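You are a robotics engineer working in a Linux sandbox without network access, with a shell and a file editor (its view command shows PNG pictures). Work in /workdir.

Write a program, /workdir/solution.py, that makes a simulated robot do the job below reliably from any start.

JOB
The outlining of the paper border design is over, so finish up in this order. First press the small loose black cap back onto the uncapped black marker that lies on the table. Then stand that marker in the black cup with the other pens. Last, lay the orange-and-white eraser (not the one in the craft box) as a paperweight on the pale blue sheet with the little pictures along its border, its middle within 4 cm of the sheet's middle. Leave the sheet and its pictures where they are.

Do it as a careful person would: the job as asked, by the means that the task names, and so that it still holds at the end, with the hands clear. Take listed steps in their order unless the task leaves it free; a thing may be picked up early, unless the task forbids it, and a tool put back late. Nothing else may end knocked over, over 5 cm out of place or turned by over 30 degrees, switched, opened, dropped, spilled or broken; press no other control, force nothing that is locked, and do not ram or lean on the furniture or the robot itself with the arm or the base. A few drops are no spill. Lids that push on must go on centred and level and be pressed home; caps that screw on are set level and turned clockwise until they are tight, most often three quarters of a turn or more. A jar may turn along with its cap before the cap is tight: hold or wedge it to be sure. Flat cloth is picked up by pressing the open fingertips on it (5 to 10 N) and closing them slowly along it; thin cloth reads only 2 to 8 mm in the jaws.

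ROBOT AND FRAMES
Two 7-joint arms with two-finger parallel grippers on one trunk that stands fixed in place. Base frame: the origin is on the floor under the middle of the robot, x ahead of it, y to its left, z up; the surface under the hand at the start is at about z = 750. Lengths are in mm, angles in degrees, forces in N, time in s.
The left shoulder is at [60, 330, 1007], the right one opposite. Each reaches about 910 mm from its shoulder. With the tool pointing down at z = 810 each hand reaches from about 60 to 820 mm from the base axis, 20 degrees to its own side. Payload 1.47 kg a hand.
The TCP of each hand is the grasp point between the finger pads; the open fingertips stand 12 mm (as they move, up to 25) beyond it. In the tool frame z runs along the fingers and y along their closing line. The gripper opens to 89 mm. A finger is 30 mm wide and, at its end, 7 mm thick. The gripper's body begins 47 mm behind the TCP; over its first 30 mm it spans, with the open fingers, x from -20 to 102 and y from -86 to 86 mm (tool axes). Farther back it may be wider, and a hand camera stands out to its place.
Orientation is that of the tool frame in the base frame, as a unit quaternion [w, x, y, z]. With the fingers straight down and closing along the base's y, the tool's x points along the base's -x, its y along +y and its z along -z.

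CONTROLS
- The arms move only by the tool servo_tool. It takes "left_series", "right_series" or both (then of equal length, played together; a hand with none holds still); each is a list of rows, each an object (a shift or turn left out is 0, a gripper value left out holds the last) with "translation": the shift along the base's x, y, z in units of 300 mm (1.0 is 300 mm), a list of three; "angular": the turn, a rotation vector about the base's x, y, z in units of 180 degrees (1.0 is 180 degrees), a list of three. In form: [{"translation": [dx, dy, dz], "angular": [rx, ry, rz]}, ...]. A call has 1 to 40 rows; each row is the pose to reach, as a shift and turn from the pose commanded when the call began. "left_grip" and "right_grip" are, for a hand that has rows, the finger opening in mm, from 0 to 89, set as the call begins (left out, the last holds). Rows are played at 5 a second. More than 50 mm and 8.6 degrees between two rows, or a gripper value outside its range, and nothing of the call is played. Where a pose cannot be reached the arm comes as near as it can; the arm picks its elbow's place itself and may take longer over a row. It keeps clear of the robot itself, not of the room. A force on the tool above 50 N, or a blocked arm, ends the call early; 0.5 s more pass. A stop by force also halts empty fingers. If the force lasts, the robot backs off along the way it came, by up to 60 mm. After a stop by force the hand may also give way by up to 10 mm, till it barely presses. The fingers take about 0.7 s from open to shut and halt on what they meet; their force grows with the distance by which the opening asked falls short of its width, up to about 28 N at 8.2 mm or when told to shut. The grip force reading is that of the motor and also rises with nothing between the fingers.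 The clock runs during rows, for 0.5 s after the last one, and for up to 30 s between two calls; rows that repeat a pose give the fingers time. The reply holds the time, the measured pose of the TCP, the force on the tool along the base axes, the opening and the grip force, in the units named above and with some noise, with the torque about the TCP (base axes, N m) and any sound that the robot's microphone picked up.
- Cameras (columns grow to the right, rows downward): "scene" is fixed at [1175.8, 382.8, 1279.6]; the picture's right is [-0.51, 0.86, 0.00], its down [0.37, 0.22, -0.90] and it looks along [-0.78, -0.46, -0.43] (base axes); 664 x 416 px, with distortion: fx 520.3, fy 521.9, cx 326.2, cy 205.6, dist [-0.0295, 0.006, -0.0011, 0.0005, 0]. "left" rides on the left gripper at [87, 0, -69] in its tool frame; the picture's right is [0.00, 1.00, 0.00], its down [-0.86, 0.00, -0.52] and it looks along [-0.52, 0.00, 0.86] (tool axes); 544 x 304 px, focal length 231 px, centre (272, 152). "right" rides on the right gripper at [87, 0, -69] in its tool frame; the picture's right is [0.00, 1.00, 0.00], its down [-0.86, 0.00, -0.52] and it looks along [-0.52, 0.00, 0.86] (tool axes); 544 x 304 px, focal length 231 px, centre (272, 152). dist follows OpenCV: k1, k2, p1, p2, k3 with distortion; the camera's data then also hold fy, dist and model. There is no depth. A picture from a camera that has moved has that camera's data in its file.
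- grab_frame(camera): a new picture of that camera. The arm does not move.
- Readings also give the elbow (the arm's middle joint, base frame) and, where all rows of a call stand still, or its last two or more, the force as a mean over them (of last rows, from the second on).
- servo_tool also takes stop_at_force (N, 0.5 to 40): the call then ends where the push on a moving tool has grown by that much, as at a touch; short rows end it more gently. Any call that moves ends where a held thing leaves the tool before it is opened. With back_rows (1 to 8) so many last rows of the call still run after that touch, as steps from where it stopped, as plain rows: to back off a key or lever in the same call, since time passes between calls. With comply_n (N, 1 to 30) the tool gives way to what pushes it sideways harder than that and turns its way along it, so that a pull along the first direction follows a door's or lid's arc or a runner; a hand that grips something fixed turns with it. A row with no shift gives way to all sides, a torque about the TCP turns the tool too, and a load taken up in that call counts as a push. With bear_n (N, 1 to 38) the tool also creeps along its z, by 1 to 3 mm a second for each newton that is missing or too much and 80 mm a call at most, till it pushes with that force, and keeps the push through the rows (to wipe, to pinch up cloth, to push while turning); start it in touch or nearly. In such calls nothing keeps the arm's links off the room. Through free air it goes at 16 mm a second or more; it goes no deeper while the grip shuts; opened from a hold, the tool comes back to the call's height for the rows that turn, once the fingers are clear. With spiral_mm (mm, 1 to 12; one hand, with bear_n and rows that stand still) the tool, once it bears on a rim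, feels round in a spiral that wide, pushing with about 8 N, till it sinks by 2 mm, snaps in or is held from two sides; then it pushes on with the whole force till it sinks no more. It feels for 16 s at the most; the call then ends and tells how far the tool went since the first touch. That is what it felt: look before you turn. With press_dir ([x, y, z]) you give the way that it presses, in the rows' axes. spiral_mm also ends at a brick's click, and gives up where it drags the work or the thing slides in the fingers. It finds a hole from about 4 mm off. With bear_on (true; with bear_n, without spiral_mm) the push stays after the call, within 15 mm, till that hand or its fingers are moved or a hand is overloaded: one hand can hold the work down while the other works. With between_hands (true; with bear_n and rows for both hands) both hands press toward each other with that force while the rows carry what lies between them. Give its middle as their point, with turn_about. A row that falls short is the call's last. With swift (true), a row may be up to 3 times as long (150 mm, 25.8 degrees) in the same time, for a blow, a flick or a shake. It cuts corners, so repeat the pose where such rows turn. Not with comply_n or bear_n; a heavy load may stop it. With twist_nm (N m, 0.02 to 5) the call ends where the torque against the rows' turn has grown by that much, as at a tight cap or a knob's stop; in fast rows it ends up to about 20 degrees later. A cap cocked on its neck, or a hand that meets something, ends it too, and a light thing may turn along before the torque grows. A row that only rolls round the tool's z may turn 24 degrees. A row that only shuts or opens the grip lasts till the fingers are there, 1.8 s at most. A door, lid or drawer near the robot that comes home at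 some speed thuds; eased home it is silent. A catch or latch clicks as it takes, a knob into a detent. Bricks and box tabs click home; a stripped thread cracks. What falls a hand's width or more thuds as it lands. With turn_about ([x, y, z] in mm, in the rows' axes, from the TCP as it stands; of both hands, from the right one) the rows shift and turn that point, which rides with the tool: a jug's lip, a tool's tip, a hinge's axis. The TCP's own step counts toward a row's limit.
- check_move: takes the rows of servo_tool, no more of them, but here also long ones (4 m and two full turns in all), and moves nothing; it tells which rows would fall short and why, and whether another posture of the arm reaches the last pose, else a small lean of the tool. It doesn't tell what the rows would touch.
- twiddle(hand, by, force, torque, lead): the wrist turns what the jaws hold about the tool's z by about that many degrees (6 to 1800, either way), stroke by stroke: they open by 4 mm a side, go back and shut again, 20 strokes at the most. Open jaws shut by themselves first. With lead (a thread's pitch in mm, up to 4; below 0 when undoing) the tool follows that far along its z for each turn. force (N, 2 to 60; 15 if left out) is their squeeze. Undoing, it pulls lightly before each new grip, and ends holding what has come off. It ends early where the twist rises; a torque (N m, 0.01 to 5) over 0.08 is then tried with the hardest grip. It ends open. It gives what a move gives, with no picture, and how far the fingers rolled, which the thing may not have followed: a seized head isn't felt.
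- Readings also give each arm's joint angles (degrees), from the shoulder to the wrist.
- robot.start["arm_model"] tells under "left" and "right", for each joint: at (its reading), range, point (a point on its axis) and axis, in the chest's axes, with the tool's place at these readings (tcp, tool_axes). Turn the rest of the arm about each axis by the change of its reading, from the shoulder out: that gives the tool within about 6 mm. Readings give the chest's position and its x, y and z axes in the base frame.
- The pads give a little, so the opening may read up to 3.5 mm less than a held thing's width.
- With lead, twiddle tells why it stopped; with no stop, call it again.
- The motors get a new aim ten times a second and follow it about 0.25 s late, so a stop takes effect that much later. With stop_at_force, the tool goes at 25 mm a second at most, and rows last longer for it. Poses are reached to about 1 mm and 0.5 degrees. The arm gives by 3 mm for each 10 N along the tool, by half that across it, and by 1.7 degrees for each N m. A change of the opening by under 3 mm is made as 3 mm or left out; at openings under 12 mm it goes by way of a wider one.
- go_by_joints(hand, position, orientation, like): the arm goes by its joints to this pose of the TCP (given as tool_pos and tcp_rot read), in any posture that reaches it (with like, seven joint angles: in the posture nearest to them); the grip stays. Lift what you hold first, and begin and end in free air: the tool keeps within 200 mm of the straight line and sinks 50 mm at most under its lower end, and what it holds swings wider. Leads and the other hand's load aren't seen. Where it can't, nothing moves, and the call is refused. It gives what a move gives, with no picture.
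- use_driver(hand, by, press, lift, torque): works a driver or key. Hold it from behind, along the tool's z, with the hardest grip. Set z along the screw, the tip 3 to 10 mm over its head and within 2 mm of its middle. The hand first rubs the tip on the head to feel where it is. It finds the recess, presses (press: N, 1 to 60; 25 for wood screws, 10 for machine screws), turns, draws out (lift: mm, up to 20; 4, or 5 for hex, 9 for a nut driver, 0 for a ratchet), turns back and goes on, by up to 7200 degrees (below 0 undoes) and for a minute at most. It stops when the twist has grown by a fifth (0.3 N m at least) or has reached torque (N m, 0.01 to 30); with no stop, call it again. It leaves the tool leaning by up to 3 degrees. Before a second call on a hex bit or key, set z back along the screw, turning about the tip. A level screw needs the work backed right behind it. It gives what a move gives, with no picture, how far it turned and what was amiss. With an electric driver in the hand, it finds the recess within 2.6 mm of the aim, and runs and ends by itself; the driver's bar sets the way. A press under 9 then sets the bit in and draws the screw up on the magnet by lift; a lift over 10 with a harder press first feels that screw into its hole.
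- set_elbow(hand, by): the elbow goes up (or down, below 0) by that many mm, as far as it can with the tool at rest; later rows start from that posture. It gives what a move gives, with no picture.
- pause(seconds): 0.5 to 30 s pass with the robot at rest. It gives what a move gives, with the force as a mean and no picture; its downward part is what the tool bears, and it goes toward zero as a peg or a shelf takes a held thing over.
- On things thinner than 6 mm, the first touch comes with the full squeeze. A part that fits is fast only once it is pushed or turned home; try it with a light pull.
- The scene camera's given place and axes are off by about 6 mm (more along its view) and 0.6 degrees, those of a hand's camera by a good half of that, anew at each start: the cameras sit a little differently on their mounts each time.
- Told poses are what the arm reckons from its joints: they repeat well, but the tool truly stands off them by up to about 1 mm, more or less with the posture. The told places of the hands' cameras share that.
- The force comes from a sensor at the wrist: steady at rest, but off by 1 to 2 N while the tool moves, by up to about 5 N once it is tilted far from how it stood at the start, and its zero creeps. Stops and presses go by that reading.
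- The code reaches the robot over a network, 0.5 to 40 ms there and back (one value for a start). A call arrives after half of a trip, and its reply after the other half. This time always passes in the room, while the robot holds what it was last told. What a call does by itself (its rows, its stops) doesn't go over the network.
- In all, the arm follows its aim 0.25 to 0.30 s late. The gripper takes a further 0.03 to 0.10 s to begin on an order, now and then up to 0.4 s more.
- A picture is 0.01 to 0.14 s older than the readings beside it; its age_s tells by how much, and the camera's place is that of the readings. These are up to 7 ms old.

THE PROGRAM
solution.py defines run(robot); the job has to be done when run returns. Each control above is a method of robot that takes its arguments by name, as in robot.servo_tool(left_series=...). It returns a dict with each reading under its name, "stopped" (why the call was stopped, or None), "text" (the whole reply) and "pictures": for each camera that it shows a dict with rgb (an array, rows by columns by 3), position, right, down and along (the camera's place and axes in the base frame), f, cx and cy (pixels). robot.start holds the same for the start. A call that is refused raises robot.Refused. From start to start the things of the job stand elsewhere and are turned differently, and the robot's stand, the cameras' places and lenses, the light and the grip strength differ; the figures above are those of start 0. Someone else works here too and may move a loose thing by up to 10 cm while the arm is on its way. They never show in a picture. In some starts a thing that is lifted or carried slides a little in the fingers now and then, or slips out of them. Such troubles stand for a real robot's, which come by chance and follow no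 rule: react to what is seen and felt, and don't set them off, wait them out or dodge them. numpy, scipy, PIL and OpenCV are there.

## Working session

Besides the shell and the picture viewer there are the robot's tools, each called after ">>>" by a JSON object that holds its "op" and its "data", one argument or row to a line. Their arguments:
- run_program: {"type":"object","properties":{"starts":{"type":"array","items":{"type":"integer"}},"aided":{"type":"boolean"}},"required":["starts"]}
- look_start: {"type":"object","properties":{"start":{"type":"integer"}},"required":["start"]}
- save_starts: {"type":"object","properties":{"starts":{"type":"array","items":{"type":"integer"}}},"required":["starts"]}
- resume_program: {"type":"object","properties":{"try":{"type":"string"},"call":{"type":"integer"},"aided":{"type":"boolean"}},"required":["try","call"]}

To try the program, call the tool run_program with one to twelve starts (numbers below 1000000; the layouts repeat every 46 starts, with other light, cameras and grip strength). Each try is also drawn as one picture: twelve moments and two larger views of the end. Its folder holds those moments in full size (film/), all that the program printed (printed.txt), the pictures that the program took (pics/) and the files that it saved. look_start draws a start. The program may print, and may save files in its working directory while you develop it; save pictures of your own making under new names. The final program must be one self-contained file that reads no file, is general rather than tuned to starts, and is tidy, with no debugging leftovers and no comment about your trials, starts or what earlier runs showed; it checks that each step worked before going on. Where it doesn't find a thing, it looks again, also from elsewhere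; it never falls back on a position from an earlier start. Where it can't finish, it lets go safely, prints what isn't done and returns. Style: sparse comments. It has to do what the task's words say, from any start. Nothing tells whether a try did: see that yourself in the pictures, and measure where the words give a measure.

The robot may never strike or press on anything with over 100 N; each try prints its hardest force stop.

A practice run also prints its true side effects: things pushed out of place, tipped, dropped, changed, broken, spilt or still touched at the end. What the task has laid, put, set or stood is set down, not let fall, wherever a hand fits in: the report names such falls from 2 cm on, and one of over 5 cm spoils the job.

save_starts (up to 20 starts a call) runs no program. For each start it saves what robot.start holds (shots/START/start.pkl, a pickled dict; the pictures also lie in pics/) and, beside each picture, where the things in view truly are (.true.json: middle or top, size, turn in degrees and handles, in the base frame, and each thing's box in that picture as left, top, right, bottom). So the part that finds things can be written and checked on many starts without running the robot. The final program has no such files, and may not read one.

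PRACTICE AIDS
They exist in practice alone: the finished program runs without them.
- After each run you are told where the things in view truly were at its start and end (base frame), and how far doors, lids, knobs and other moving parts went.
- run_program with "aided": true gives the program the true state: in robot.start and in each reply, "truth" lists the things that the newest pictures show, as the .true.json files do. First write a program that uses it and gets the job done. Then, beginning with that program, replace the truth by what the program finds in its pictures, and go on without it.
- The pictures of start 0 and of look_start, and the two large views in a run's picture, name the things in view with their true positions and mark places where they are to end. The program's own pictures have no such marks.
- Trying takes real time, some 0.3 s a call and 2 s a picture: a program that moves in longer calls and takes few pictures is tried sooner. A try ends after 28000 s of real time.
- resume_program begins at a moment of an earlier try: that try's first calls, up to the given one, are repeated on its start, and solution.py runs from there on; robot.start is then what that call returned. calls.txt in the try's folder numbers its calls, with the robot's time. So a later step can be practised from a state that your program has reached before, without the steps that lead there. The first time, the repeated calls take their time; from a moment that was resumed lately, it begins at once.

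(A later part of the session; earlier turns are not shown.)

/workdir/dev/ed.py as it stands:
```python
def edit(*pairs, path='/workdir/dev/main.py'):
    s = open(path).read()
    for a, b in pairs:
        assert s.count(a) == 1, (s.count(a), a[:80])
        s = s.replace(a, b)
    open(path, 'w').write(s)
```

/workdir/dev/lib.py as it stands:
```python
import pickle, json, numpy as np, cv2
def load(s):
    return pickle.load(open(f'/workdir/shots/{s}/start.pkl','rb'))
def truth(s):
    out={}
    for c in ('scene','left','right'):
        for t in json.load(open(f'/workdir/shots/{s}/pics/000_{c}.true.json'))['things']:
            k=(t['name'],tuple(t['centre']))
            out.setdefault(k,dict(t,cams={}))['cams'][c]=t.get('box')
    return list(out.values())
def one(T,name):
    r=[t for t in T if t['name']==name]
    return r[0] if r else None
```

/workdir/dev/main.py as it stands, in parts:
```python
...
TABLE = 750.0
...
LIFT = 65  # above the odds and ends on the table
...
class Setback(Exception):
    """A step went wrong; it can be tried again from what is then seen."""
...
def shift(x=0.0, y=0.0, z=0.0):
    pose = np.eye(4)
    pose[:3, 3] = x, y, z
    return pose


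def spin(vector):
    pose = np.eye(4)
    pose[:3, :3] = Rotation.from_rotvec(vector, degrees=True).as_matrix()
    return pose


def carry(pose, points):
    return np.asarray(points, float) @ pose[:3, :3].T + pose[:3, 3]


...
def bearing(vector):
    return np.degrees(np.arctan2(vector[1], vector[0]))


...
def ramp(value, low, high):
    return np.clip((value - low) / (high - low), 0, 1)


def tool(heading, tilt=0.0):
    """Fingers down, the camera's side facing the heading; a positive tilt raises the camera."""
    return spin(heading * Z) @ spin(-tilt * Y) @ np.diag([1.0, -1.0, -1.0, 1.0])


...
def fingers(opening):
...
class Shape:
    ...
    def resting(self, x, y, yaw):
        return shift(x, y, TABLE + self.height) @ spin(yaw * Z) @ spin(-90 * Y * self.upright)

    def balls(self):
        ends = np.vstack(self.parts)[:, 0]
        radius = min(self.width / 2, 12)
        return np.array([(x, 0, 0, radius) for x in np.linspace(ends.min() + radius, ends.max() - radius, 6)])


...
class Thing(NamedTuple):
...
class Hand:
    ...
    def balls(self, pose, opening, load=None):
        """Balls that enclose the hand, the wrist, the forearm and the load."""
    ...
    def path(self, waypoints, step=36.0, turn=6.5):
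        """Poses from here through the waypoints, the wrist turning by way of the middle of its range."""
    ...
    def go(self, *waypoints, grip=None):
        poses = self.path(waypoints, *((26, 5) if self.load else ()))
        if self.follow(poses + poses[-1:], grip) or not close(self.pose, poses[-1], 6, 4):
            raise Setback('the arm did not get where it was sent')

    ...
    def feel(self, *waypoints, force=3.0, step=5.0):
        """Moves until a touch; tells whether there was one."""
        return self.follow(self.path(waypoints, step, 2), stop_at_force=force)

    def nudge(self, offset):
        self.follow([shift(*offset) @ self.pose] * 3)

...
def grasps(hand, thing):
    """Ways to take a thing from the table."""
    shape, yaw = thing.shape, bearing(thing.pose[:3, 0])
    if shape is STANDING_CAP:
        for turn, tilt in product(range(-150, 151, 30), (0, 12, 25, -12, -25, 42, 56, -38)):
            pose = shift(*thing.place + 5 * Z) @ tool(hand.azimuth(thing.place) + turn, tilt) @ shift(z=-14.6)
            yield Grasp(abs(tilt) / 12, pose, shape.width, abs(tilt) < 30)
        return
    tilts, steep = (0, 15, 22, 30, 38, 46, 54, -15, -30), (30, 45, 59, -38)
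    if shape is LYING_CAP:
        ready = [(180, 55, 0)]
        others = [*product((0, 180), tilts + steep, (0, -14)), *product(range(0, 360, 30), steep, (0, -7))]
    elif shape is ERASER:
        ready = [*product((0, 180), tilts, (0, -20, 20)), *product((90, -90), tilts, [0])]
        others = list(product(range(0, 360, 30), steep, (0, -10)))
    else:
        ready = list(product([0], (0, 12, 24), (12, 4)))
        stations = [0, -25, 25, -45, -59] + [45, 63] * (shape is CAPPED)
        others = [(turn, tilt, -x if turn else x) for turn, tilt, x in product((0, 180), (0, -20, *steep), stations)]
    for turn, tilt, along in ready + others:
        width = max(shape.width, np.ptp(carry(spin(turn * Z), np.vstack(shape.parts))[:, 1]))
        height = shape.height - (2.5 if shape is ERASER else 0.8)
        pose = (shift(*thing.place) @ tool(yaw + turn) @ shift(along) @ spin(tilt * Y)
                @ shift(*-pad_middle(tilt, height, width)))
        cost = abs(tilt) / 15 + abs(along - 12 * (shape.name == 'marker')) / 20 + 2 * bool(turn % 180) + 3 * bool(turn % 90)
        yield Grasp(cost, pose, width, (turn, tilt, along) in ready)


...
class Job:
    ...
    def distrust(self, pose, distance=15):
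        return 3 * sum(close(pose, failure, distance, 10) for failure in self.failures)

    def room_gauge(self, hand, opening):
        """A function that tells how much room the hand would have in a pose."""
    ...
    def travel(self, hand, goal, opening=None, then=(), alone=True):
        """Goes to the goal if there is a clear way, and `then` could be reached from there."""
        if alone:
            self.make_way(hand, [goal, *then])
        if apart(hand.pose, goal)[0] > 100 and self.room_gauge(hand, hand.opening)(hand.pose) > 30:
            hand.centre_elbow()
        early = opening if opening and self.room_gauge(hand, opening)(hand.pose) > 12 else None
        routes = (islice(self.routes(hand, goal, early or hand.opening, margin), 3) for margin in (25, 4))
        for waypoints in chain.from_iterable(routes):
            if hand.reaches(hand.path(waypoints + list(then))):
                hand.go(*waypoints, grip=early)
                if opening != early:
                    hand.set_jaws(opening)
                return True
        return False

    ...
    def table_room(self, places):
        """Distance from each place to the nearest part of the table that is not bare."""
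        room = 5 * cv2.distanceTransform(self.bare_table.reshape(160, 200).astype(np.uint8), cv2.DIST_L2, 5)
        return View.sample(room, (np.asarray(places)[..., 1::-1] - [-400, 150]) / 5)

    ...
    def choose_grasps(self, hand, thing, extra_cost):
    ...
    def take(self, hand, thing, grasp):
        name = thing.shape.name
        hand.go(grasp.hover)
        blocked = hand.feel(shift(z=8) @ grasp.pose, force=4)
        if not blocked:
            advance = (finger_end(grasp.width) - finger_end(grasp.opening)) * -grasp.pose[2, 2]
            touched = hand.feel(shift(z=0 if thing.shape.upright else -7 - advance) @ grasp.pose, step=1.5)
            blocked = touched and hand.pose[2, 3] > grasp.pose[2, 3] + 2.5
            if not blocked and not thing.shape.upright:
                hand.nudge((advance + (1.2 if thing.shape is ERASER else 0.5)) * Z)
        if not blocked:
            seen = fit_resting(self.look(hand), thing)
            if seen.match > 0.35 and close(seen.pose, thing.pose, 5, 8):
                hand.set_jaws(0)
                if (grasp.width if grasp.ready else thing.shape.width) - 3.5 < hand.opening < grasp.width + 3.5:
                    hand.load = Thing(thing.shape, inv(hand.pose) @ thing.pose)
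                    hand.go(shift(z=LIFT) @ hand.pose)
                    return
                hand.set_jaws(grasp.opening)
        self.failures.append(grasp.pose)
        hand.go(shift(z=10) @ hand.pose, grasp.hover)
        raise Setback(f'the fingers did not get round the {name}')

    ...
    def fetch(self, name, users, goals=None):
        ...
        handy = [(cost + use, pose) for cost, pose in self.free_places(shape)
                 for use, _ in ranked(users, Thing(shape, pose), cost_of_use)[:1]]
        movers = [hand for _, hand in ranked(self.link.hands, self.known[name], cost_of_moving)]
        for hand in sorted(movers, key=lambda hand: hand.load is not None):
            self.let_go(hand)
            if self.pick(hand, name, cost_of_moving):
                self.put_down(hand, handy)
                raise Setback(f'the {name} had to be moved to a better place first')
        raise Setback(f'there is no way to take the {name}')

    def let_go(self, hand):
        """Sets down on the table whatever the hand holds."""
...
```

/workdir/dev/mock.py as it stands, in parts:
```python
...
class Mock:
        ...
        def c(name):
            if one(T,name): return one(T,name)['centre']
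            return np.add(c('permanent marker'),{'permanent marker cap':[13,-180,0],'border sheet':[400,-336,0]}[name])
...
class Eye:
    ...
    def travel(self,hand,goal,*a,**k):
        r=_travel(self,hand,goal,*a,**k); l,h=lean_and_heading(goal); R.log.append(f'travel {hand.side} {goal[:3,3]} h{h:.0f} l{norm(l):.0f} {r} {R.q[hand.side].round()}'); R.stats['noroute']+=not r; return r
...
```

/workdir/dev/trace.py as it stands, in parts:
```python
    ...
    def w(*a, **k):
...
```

```bash
cd /workdir && python3 - <<'E'
import sys,re; sys.path.insert(0,'dev')
from ed import edit
edit(
("""        others = [*product((0, 180), tilts + steep, (0, -14)), *product(range(0, 360, 30), steep, (0, -7))]
""","""        others = list(product((0, 180), tilts + steep, (0, -8)))
"""),
("""        others = list(product(range(0, 360, 30), steep, (0, -10)))
""","""        others = []
"""),
(""" + 2 * bool(turn % 180) + 3 * bool(turn % 90)
""",""" + 2 * (width > 30)
"""),
("""        width = max(shape.width, np.ptp(carry(spin(turn * Z), np.vstack(shape.parts))[:, 1]))
""","""        width = 62 if abs(turn) == 90 else shape.width
"""),
("""                if (grasp.width if grasp.ready else thing.shape.width) - 3.5 < hand.opening < grasp.width + 3.5:
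""","""                if abs(hand.opening - grasp.width) < 3.5:
"""),
("""        raise Setback(f'there is no way to take the {name}')
""","""        self.sweep(name)
        raise Setback(f'the {name} had to be pushed away from the cup first')

    def sweeps(self, thing):
        \"\"\"Strokes of the shut fingertips past the cup and through a thing, as (cost, hand, first pose, last pose).\"\"\"
        outward = bearing(thing.place - self.known['cup'].place)
        tips, body = np.vstack(fingers(0)), carry(thing.pose, np.vstack(thing.shape.parts))
        for course, lean, aside, turn in product((90, -90, 60, -60), (20, 30, 40), (0, 35, -35, 65, -65), (0, 180, 90, -90)):
            ahead, across = spin((outward + course) * Z)[:3, :2].T
            pose = spin(lean * spin((outward + aside) * Z)[:3, 1]) @ tool(outward + course + turn)
            low = carry(pose, tips)
            low = low[low[:, 2] < low[:, 2].min() + 12]
            toe = low[low[:, 2] < low[:, 2].min() + 6].mean(0)
            run_up = ((low - toe) @ ahead).max() - ((body - thing.place) @ ahead).min() + 10
            for out in (0, 6, 12):
                middle = thing.place - toe - np.sign(course) * out * across
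                middle[2] = TABLE - low[:, 2].min()
                first, last = (shift(*middle + s * ahead) @ pose for s in (-run_up, 100 - run_up))
                cost = out / 2 + lean / 20 + 2 * (turn % 180 == 0) + ramp(self.table_room(thing.place + 100 * ahead), 90, 0) * 8
                poses = [first, shift(z=LIFT) @ first, *np.linspace(first, last, 8)[1:], shift(z=LIFT) @ last]
                for hand in self.link.hands:
                    strain = self.strain(hand, poses, 0, spare=thing.shape.name)
                    if strain < np.inf:
                        yield cost + strain + self.distrust(first) + 3 * bool(hand.load), hand, first, last

    def sweep(self, name):
        for _, hand, first, last in sorted(self.sweeps(self.known[name]), key=lambda option: option[0])[:8]:
            self.failures.append(first)
            self.let_go(hand)
            if self.travel(hand, shift(z=LIFT) @ first, 0, [first, last]):
                if not hand.feel(shift(z=8) @ first, force=4):
                    hand.feel(shift(z=-7) @ first, step=1.5)
                    hand.nudge(1.5 * Z)
                    hand.feel(shift(z=hand.pose[2, 3] - last[2, 3]) @ last, force=5)
                hand.go(shift(z=LIFT) @ hand.pose)
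                return
        raise Setback(f'there is no way to take the {name}')
"""),
("""        early = opening if opening and self.room_gauge(hand, opening)(hand.pose) > 12 else None
        routes = (islice(self.routes(hand, goal, early or hand.opening, margin), 3) for margin in (25, 4))
""","""        early = opening if opening is not None and self.room_gauge(hand, opening)(hand.pose) > 12 else None
        width = hand.opening if early is None else early
        routes = (islice(self.routes(hand, goal, width, margin), 3) for margin in (25, 4))
"""),
)
E
cat > dev/t9.py <<'E'
"""How much of the ring round the cup can be grasped from, or swept"""
import sys; sys.path.insert(0,'dev')
from mock import *
def f(a):
    n,shape=a[0],globals()[a[1]]; rng=np.random.default_rng(n)
    R=Mock(n,0,0,0); job=Job(R); job.known=dict(cup=R.w['cup']); c=R.w['cup'].place; out=[]; job.bare_table[:]=1
    while len(out)<16:
        d,an=rng.uniform(36,111),rng.uniform(0,6.3); t=Thing(shape,shape.resting(c[0]+d*np.cos(an),c[1]+d*np.sin(an),rng.uniform(0,360)))
        b=shape.balls(); near=(norm(carry(t.pose,b[:,:3])[:,:2]-c[:2],axis=1)-b[:,3]).min()
        if near<31: continue
        g=any(job.choose_grasps(h,t,lambda *a:0) for h in job.link.hands); t0=time.process_time()
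        out.append((d,g,g or next(job.sweeps(t),None) is not None,time.process_time()-t0))
    return out
if __name__=='__main__':
    from multiprocessing import Pool
    with Pool(2) as p:
        for s in sys.argv[1:]:
            r=np.array(sum(p.map(f,[(n,s) for n in range(0,46,6)]),[]))
            print(s,[f'{lo}:'+'/'.join(f'{r[(r[:,0]>=lo)&(r[:,0]<lo+12),k].mean():.2f}' for k in (1,2)) for lo in range(36,107,12)],r[:,3].max())
E
time python3 dev/t9.py LYING_CAP ERASER CAPPED
```

```text
LYING_CAP ['36:0.00/0.00', '48:0.00/0.13', '60:0.05/0.90', '72:0.42/0.92', '84:0.58/1.00', '96:0.73/1.00'] 4.368149935000002
ERASER ['36:0.00/0.00', '48:0.00/0.27', '60:0.38/0.90', '72:0.73/0.92', '84:0.87/1.00', '96:0.87/1.00'] 3.505301463000009
CAPPED ['36:0.38/0.38', '48:0.65/0.76', '60:0.69/0.85', '72:0.95/1.00', '84:0.94/1.00', '96:0.94/1.00'] 4.1190531040000025/workdir/dev/main.py:937: RuntimeWarning: overflow encountered in multiply
  room = 5 * cv2.distanceTransform(self.bare_table.reshape(160, 200).astype(np.uint8), cv2.DIST_L2, 5)
/workdir/dev/main.py:937: RuntimeWarning: overflow encountered in multiply
  room = 5 * cv2.distanceTransform(self.bare_table.reshape(160, 200).astype(np.uint8), cv2.DIST_L2, 5)

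real	1m42.210s
user	3m11.481s
sys	0m0.235s
```

```bash
cd /workdir && wc -l dev/main.py && sed -n 1,520p dev/main.py
```

```text
1456 dev/main.py
"""Caps the marker, stands it in the pen cup and lays the eraser on the border sheet.

Poses are 4 x 4 matrices in the base frame; mm, degrees, newtons.
"""
from collections import Counter
from contextlib import suppress
from dataclasses import dataclass
from itertools import chain, islice, product
from typing import Callable, NamedTuple

import cv2
import numpy as np
from numpy.linalg import inv, norm
from scipy.spatial.transform import Rotation

X, Y, Z = np.eye(3)
TABLE = 750.0
SHOULDERS = {'left': np.array([60.0, 330.0, 1007.0]), 'right': np.array([60.0, -330.0, 1007.0])}
UPPER_ARM, FOREARM, WRIST_REACH = 298, 351, 638
ARM_BALLS = (0, 0, 46), (0, 66, 38), (65, 55, 38), (140, 0, 52), (220, 0, 48)
LIFT = 65  # above the odds and ends on the table
NEARBY = 130
REACHES = 7, 5, 3, 2, 2  # pixels within which edges are sought, round by round
STIFFNESS = 1.1  # N per mm when the two hands push against each other


class Setback(Exception):
    """A step went wrong; it can be tried again from what is then seen."""


class Slip(Setback):
    def __init__(self, thing):
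        super().__init__(f'the {thing.shape.name} slipped out of the fingers')
        self.thing = thing


class Stuck(Exception):
    """The job cannot be carried on."""


# ---------------------------------------------------------------- geometry

def shift(x=0.0, y=0.0, z=0.0):
    pose = np.eye(4)
    pose[:3, 3] = x, y, z
    return pose


def spin(vector):
    pose = np.eye(4)
    pose[:3, :3] = Rotation.from_rotvec(vector, degrees=True).as_matrix()
    return pose


def carry(pose, points):
    return np.asarray(points, float) @ pose[:3, :3].T + pose[:3, 3]


def turn_of(pose):
    return Rotation.from_matrix(pose[:3, :3]).as_rotvec(degrees=True)


def bearing(vector):
    return np.degrees(np.arctan2(vector[1], vector[0]))


def wrap(angle):
    return (angle + 180) % 360 - 180


def apart(a, b):
    return norm(a[:3, 3] - b[:3, 3]), norm(turn_of(a @ inv(b)))


def close(a, b, distance, angle):
    return bool(np.all(np.less(apart(a, b), (distance, angle))))


def ramp(value, low, high):
    return np.clip((value - low) / (high - low), 0, 1)


def tool(heading, tilt=0.0):
    """Fingers down, the camera's side facing the heading; a positive tilt raises the camera."""
    return spin(heading * Z) @ spin(-tilt * Y) @ np.diag([1.0, -1.0, -1.0, 1.0])


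def lean_and_heading(pose):
    axis = np.cross(-Z, pose[:3, 2])
    lean = axis / (norm(axis) + 1e-12) * np.degrees(np.arctan2(norm(axis), -pose[2, 2]))
    return lean, bearing((spin(-lean) @ pose)[:3, 0])


def squared(grip):
    """The pose of a round thing between flat jaws: centred, its own y along theirs."""
    return shift(grip[0, 3], 0, grip[2, 3]) @ spin(bearing([grip[0, 0], -grip[2, 0]]) * Y)


def box(xs, ys, zs):
    return np.array(list(product(xs, ys, zs)), float)


def lathe(*profile):
    """Points of a round body along x, from (x, radius) pairs."""
    angles = np.radians(np.arange(0, 360, 15))
    return np.array([(x, r * np.cos(a), r * np.sin(a)) for x, r in profile for a in angles])


# ---------------------------------------------------------------- the gripper

def finger_end(opening):
    return np.sqrt(55 ** 2 - (opening / 2 - 9) ** 2) - 30


def plate(half, ys, end, radius=3.3):
    corner = [(half - radius + radius * np.cos(a), end - radius + radius * np.sin(a))
              for a in np.radians([0, 30, 60, 90])]
    return np.array([(side * x, y, z) for x, z in corner + [(half, end - 37)] for side in (1, -1) for y in ys])


def fingers(opening):
    end, parts = finger_end(opening), []
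    for side in (1, -1):
        y = side * (opening / 2 + np.array([0.4, 2.4, 7.3, 12.5]))
        parts += [plate(14.7, y[:2], end - 0.7), plate(15.4, y[1:3], end + 0.6),
                  box((-10, 10), y[2:], (end - 36, end - 13))]
    return parts


def linkage(opening):
    end, half = finger_end(opening), opening / 2
    return [np.vstack([box((-15, 15), (side * (half + 2), side * (half + 22)), [end - 33]),
                       box((-18, 18), (side * 8, side * max(56, half + 42)), [-50])]) for side in (1, -1)]


def gripper_balls(opening):
    """Balls (x, y, z, radius) that enclose the hand; the first four are its fingertips."""
    half, end = opening / 2, finger_end(opening)
    paired = [(8, half + 4, end - 7, 8), (-8, half + 4, end - 7, 8), (0, half + 6, end - 28, 15),
              (0, half + 22, -30, 20), (0, 28, -70, 28), (0, 20, -108, 36)]
    single = [(0, 0, -145, 48), (0, 0, -195, 46), (0, 0, -247, 50), (-40, 0, -99, 26),
              (87, 0, -74, 22), (58, 0, -105, 20)]
    return np.array([(x, side * y, z, r) for x, y, z, r in paired for side in (1, -1)] + single)


def gap_between(balls, others):
    return (norm(balls[:, None, :3] - others[:, :3], axis=2) - balls[:, 3:] - others[:, 3]).min()


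def pad_middle(tilt, height, opening):
    """The middle of the pads at this height above their lowest corner, in the tool frame."""
    sin, cos = np.sin(np.radians(tilt)), np.cos(np.radians(tilt))
    x = -np.sign(sin) * max(0.0, 15 - height / (2 * abs(sin) + 1e-9))
    return np.array([x, 0, finger_end(opening) + (15 * abs(sin) - height + x * sin) / cos])


# ---------------------------------------------------------------- the things

def border(length, width, z, inset, outset, counts):
    """Pairs of points just inside and just outside a level rectangle."""
    pairs = []
    for side in (1, -1):
        pairs += [[(x, side * (width / 2 + d), z) for d in (-inset, outset)]
                  for x in np.linspace(-0.42, 0.42, counts[0]) * length]
        pairs += [[(side * (length / 2 + d), y, z) for d in (-inset, outset)]
                  for y in (np.arange(counts[1]) - (counts[1] - 1) / 2) * width / (counts[1] + 1)]
    return np.array(pairs)


def rings(inset, outset, *profile):
    return np.array([[((r + d) * np.cos(a), (r + d) * np.sin(a), z) for d in (-inset, outset)]
                     for z, r in profile for a in np.radians(np.arange(0, 360, 30))])


def black_contrast(inside, outside):
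    return (ramp(1 - inside / np.maximum(outside, 1), 0.2, 0.5) * ramp(outside, 60, 95)).mean(-1)


def eraser_contrast(inside, outside):
    """The first three pairs span the white end and the sleeve, which differ in blue but not in red."""
    red, _, blue = np.moveaxis(inside[:, :3] - outside[:, :3], -1, 0)
    rim = ramp(norm(inside[:, 3:] - outside[:, 3:], axis=-1), 5, 40).mean(-1)
    return rim * ramp(blue.min(-1), 0, 25) * ramp(np.abs(red.mean(-1)), 45, 20)


def paper_contrast(inside, outside):
    return ramp(inside - outside, 0, 1).mean(-1) * inside.mean(-1)


@dataclass(eq=False)
class Shape:
    name: str
    parts: list  # convex bodies in the shape's own frame
    height: float  # of its middle when it rests on the table
    width: float
    probes: np.ndarray
    yaws: range
    image: str = 'warmth'  # in which it is searched for
    contrast: Callable = black_contrast
    edges: str = 'warmth'  # the image in which its outline is fitted
    upright: bool = False
    grid: float = 3
    least_match: float = 0.6
    least_side: float = 0.0

    def resting(self, x, y, yaw):
        return shift(x, y, TABLE + self.height) @ spin(yaw * Z) @ spin(-90 * Y * self.upright)

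    def balls(self):
        ends = np.vstack(self.parts)[:, 0]
        radius = min(self.width / 2, 12)
        return np.array([(x, 0, 0, radius) for x in np.linspace(ends.min() + radius, ends.max() - radius, 6)])


TIP, MOUTH, SEAT, DOME = 66.7, -17.0, 56.5, 73.0
BARREL = lathe((-67, 4), (-65, 5.2), (40, 5.3))
CAP_BODY = lathe((MOUTH, 5.6), (0, 5.6), (13, 5.1), (16.5, 2.5))
BARE = Shape('marker', [BARREL, lathe((40, 4), (48, 4), (57, 2.8), (62, 1)), lathe((62, 1), (TIP, 0.3))],
             5.5, 11, border(128, 11, 0, 4, 5, (9, 1)), range(0, 180, 4))
CAPPED = Shape('marker', [BARREL, CAP_BODY + SEAT * X], 5.8, 11, border(138, 11, 0, 4, 5, (9, 1)), range(0, 180, 4))
STANDING_CAP = Shape('cap', [CAP_BODY], 17, 12.5, rings(4, 4, (-14, 5.6), (12, 5.6)), range(1),
                     upright=True, grid=2, least_side=0.35)
LYING_CAP = Shape('cap', [CAP_BODY], 6.2, 12.5, border(33, 11, 0, 4, 5, (3, 1)), range(0, 180, 15),
                  grid=2, least_side=0.35)
CUP = Shape('cup', [lathe((-45, 30), (45, 42))], 45, 84, rings(6, 8, (-43, 30), (0, 36), (44, 42)), range(1),
            upright=True, grid=6, least_match=0.42)
ERASER = Shape('eraser', [box((-31, 31), (-11, 11), (-6, 6))], 6, 22,
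               np.vstack([[[(x, y, 6), (12 - x / 2, y, 6)] for x, y in ((17, 6), (24, 0), (17, -6))],
                          border(61, 21, 6, 3.5, 3.5, (4, 1))]),
               range(0, 360, 10), 'rgb', eraser_contrast, 'rgb', least_match=0.58)
SHEET = Shape('sheet', [box((-108, 108), (-139.5, 139.5), [0])], 0, 216, border(216, 279, 0, 14, 12, (7, 7)),
              range(0, 180, 5), 'paper', paper_contrast, 'gloom', grid=8, least_match=0.5)
SHAPES = {'marker': (BARE, CAPPED), 'cap': (STANDING_CAP, LYING_CAP), 'cup': (CUP,), 'eraser': (ERASER,),
          'sheet': (SHEET,)}
ERASER_TOP = box((-31.2, 31.2), (-11.2, 11.2), [6])
CUP_WITH_PENS = lathe((-45, 32), (45, 45), (130, 56))
CUP_STEPS = (34, 32), (39, 65), (46, 120), (56, 177)  # radius and height
CUP_FLOOR = TABLE + 4
PEN_TOPS = TABLE + 177


class Thing(NamedTuple):
    shape: Shape
    pose: np.ndarray

    @property
    def place(self):
        return self.pose[:3, 3]


# ---------------------------------------------------------------- seeing

class View:
    """One picture, with the place of its camera and a mask of what is open to it."""

    def __init__(self, picture, camera):
        self.rgb = picture['rgb'].astype(np.float32)
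        red, green, blue = cv2.split(self.rgb)
        self.warmth = red - 0.5 * blue
        self.gloom = 255 - 0.5 * (green + blue)
        self.value = self.rgb.max(2)
        self.paper = ramp(blue / (red + 1), 0.76, 0.9) * ramp(self.value, 120, 160)
        self.wood = ((red > 125) & (red > blue + 45) & (red > green + 5)).astype(np.float32)
        self.open = np.ones_like(red)
        self.axes, self.eye = camera[:3, :3].T, camera[:3, 3]
        self.f, self.centre = picture['f'], np.array([picture['cx'], picture['cy']]) - 0.5

    def project(self, points):
        local = (points - self.eye) @ self.axes.T
        return self.f * local[..., :2] / np.maximum(local[..., 2:], 5) + self.centre

    @staticmethod
    def sample(image, pixels):
        flat = pixels.reshape(-1, 2).astype(np.float32)
        found = cv2.remap(image, np.resize(flat, (len(flat) // 1000 + 1, 1000, 2)), None, cv2.INTER_LINEAR)
        return found.reshape(-1, *image.shape[2:])[:len(flat)].reshape(pixels.shape[:-1] + image.shape[2:])

    def at(self, image, points):
        return self.sample(image, self.project(points))

    def without(self, parts, pose, grow=2):
        """The mask of what is open, less these bodies."""
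        mask = np.zeros(self.open.shape, np.uint8)
        for part in parts:
            cv2.fillConvexPoly(mask, cv2.convexHull(self.project(carry(pose, part)).round().astype(np.int32)), 1)
        return self.open * (cv2.dilate(mask, np.ones((2 * grow + 1,) * 2, np.uint8)) == 0)

    def outline(self, parts, pose):
        """Points of a body that lie on its outline, and the outline's normals in the picture."""
        hulls = []
        for part in parts:
            pixels = self.project(carry(pose, part))
            order = cv2.convexHull(pixels.astype(np.float32), returnPoints=False)[:, 0]
            sides = np.roll(pixels[order], -1, 0) - pixels[order]
            lengths = norm(sides, axis=1) + 1e-9
            outward = sides[:, ::-1] * [1, -1] / lengths[:, None]
            hulls.append((part[order], lengths, outward, (pixels[order] * outward).sum(1)))
        points, normals = [], []
        for hull in hulls:
            corners, lengths, outward, _ = hull
            ends = np.cumsum(lengths)
            at = np.arange(0.75, ends[-1], max(1.5, ends[-1] / 300))
            side = np.searchsorted(ends, at)
            rest = ((ends[side] - at) / lengths[side])[:, None]
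            found = rest * corners[side] + (1 - rest) * np.roll(corners, -1, 0)[side]
            beside = self.project(carry(pose, found)) + outward[side]
            keep = np.ones(len(found), bool)
            for other in hulls:
                if other is not hull:
                    keep &= (beside @ other[2].T - other[3]).max(1) > 0
            points.append(found[keep])
            normals.append(outward[side][keep])
        return np.vstack(points), np.vstack(normals)

    def edges(self, pixels, normals, reach, image):
        """Distance along each normal to the best edge, and how clear that edge is."""
        steps = np.arange(-reach - 1.5, reach + 1.6, 0.5)
        line = self.sample(getattr(self, image), pixels[:, None] + normals[:, None] * steps[:, None])
        rise = line[:, 4:] - line[:, :-4]
        if image == 'rgb':
            rise = 1.5 * norm(rise, axis=2)
        best = 1 + np.argmax(rise[:, 1:-1] * (1 - 0.3 * np.abs(steps[3:-3]) / reach), axis=1)
        before, peak, after = (rise[np.arange(len(rise)), best + k] for k in (-1, 0, 1))
        between = np.clip((before - after) / np.minimum(2 * (before - 2 * peak + after), -1e-3), -1, 1)
        return steps[best + 2] + 0.5 * between, ramp(peak, 15, 30)


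class Fit(NamedTuple):
    pose: np.ndarray
    seen: float = 0.0  # share of the outline that is in view
    match: float = 0.0  # share of that which lies on an edge
    weakest: float = 0.0  # the same for the worst of its four sides


def fit(views, parts, start, freedom, image='warmth', reaches=REACHES, pivot=0.0):
    """Moves a body, as freely as `freedom` says for its own six axes, until its outline lies on edges."""
    def pose_at(x):
        x = x * freedom
        return start @ shift(*(x[:3] + pivot * X)) @ spin(x[3:]) @ shift(-pivot)

    x = np.zeros(6)
    for reach in reaches:
        pose, nudged = pose_at(x), [pose_at(x + step) for step in 0.01 * np.eye(6)]
        found, total = [], 0
        for view in views:
            points, normals = view.outline(parts, pose)
            pixels = view.project(carry(pose, points))
            shown = view.sample(view.open, pixels + normals) > 0.9
            slopes = [100 * ((view.project(carry(other, points)) - pixels) * normals).sum(1) for other in nudged]
            found.append(np.column_stack([*slopes, *view.edges(pixels, normals, reach, image), normals])[shown])
            total += len(points)
        found = np.vstack(found)
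        if len(found) < 8:
            return Fit(start)
        slope, gap, clear, facing = found[:, :6], found[:, 6], found[:, 7], found[:, 8:] @ [1, 1j]
        miss = 0 * gap
        for _ in range(4):
            weight = clear / (1 + (3 * miss / reach) ** 2) ** 2
            step = np.linalg.solve(slope.T @ (weight[:, None] * slope) + np.eye(6), slope.T @ (weight * gap) - x)
            miss = gap - slope @ step
        x = x + step
    match = clear * np.exp(-(miss / 1.1) ** 2)
    side = np.round((np.angle(facing) - np.angle(np.sum(facing ** 2)) / 2) / (np.pi / 2)) % 4
    weakest = min(match[side == k].sum() / max(np.sum(side == k), 1) for k in range(4))
    return Fit(pose_at(x), len(found) / total, match.mean(), weakest)


def fit_resting(view, thing):
    shape = thing.shape
    freedom = np.array([0, 8, 8, 0, 0, 0] if shape.upright else [8, 8, 0, 0, 0, 8])
    reaches = (16, 10, 5, 3, 2) if shape is SHEET else REACHES
    outlines = [shape.parts] + [[ERASER_TOP]] * (shape is ERASER)  # its sides may be lost in shadow
    return max((fit([view], parts, thing.pose, freedom, shape.edges, reaches) for parts in outlines),
               key=lambda result: result.match)


def fit_held(views, thing, pivot, least=0.6):
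    """Fits a round thing that may have slid or turned between the jaws; None if it cannot be made out."""
    freedom = np.array([5, 0.6, 3, 0, 5, 0.7])
    best = fit(views, thing.shape.parts, thing.pose, freedom, pivot=pivot)
    if close(best.pose, thing.pose, 1.5, 3):
        best = best._replace(match=best.match + 0.2)
    for enough, angles in ((least + 0.15, range(-24, 25, 12)), (least, range(-84, 85, 12))):
        for x, z, angle in product((-20, -12, -6, 0, 6, 12), (-5, 0, 5), angles) if best.match < enough else ():
            start = thing.pose @ shift(pivot, 0, z) @ spin(angle * Y) @ shift(x - pivot)
            other = fit(views, thing.shape.parts, start, freedom, reaches=(10, 6, 3, 2), pivot=pivot)
            if other.match > best.match + 0.1 and other.seen > 0.6 * best.seen:
                best = other
    return best.pose if best.match >= least else None


def likely_places(view, shape):
    """Places on the table at which the picture could show this shape."""
    span = np.ones((int(np.clip(30 * view.f / (view.eye[2] - TABLE), 9, 61)),) * 2, np.uint8)
    if shape is ERASER:
        likely = (cv2.dilate(view.paper, span) > 0.5) & (view.value > 130) & (view.rgb[..., 0] > view.rgb[..., 2] + 8)
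    elif shape is SHEET:
        likely = cv2.dilate(view.paper, span, iterations=3) > 0.5
    elif shape is CUP:
        likely = cv2.erode(view.warmth, span) < 50
    else:
        likely = view.warmth < 0.6 * cv2.morphologyEx(view.warmth, cv2.MORPH_CLOSE, span) - 10
    rows, columns = np.nonzero(likely & ((view.open > 0) | (shape is SHEET)))
    rays = np.column_stack([(np.column_stack([columns, rows]) - view.centre) / view.f, np.ones(len(rows))]) @ view.axes
    depth = (TABLE + shape.height - view.eye[2]) / np.minimum(rays[:, 2], -1e-3)
    places = (view.eye + rays * depth[:, None])[:, :2]
    keep = (np.abs(places - [550, 100]) < [400, 500]).all(1) & (depth < 700)
    cells = np.unique(np.round(places[keep] / shape.grid) @ [1, 1j]) * shape.grid
    return np.column_stack([cells.real, cells.imag, np.full(len(cells), TABLE + shape.height)])


def contrast(view, shape, places, yaw):
    pixels = view.project(places[:, None, None] + carry(spin(yaw * Z), shape.probes))
    values = view.sample(getattr(view, shape.image), pixels)
    inside, outside = values[:, :, 0], values[:, :, 1]
    hidden = view.sample(view.open, pixels).min(-1) < 0.5
    outside[hidden] = inside[hidden]
    return shape.contrast(inside, outside)


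def eraser_colours(view, pose):
    """Whether there is a plain white end and a plain orange sleeve, the two alike in red."""
    def patch(xs, ys):
        points = carry(pose, box(xs, ys, [6]))
        colours = view.at(view.rgb, points)[view.at(view.open, points) > 0.5]
        if len(colours) < len(points) / 2:
            return np.zeros(3), np.inf
        colour = np.median(colours, axis=0)
        return colour, np.percentile(norm(colours - colour, axis=1), 70)

    end, end_spread = patch((13, 17, 21, 25), (-6, -2, 2, 6))
    sleeve, sleeve_spread = patch(range(-24, 2, 5), (-6.5, 6.5))
    return (end_spread < 22 and sleeve_spread < 30 and end[2] > max(0.82 * end[0], sleeve[2] + 15)
            and abs(end[0] - sleeve[0]) < 18 and sleeve[0] > 130)


def detect(view, shapes, expected=None):
    """The things of these shapes that the picture shows, best first; those far from the expected one count less."""
    found = []
    for shape in shapes:
        places = likely_places(view, shape)
        if not len(places):
            continue
        scores = np.array([contrast(view, shape, places, yaw) for yaw in shape.yaws])
        best, yaws = scores.max(0), np.array(shape.yaws)[scores.argmax(0)]
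        for _ in range(14 if shape is ERASER else 8):
            i = best.argmax()
            if best[i] < 0.12:
                break
            best[norm(places - places[i], axis=1) < 4 * shape.grid] = 0
            for flip in (0, 180) if shape.image == 'warmth' and not shape.upright else (0,):
                result = fit_resting(view, Thing(shape, shape.resting(*places[i, :2], yaws[i] + flip)))
                if (result.seen > 0.6 and result.match > shape.least_match and result.weakest >= shape.least_side
                        and (shape is not ERASER or eraser_colours(view, result.pose))):
                    away = norm(result.pose[:2, 3] - expected.place[:2]) if expected else 0
                    score = result.match * result.seen ** 0.5 - 0.2 * ramp(away, NEARBY, 2 * NEARBY)
                    found.append((score, Thing(shape, result.pose)))
    return [thing for _, thing in sorted(found, key=lambda item: -item[0])]


def free_spot(view, cup):
    """Where there is room in the cup, seen from straight above: a little away from the pens near its middle."""
    offsets = box(np.arange(-30, 31), np.arange(-30, 31), [0])
    light = ramp(view.at(view.value, cup.place + 85 * Z + offsets), 70, 130).reshape(61, 61).astype(np.float32)
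    tops = cv2.morphologyEx(light, cv2.MORPH_OPEN, cv2.getStructuringElement(cv2.MORPH_ELLIPSE, (11, 11))).ravel()
    crowd = (tops * (norm(offsets, axis=1) < 28)) @ offsets
    return cup.place - 6 * crowd / max(norm(crowd), 1000)


# ---------------------------------------------------------------- the robot

class Link:
    """The robot, with its latest readings and what it has heard."""

    def __init__(self, robot):
        self.robot, self.readings, self.sounds = robot, robot.start, ''
        self.hands = [Hand(self, side) for side in ('left', 'right')]

    def servo(self, **order):
        try:
            return self.note(self.robot.servo_tool(**order))
        except self.robot.Refused as refusal:
            raise Setback(f'a move was refused: {refusal}')

    def note(self, readings):
        self.readings = readings
        self.sounds += str(readings.get('heard') or '')
        for hand in self.hands:
            if hand.load and hand.opening < 6:
                thing, hand.load = hand.held, None
                raise Slip(thing)
        return readings['stopped']


class Hand:
    def __init__(self, link, side):
        self.link, self.side, self.shoulder = link, side, SHOULDERS[side]
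        self.sign = 1 if side == 'left' else -1
        self.load = None  # what it holds, posed in the tool frame
        picture = link.readings['pictures'][side]
        camera = shift(*picture['position'])
        camera[:3, :3] = np.column_stack([picture['right'], picture['down'], picture['along']])
        self.mount, self.mount_match = inv(self.pose) @ camera, 0.0

    @property
    def pose(self):
        w, x, y, z = self.link.readings[self.side + '_tcp_rot']
        pose = shift(*self.link.readings[self.side + '_tool_pos'])
        pose[:3, :3] = Rotation.from_quat([x, y, z, w]).as_matrix()
        return pose

    @property
    def opening(self):
        return self.link.readings[self.side + '_gripper_width']

    @property
    def joints(self):
        return self.link.readings[self.side + '_joint angles']

    @property
```

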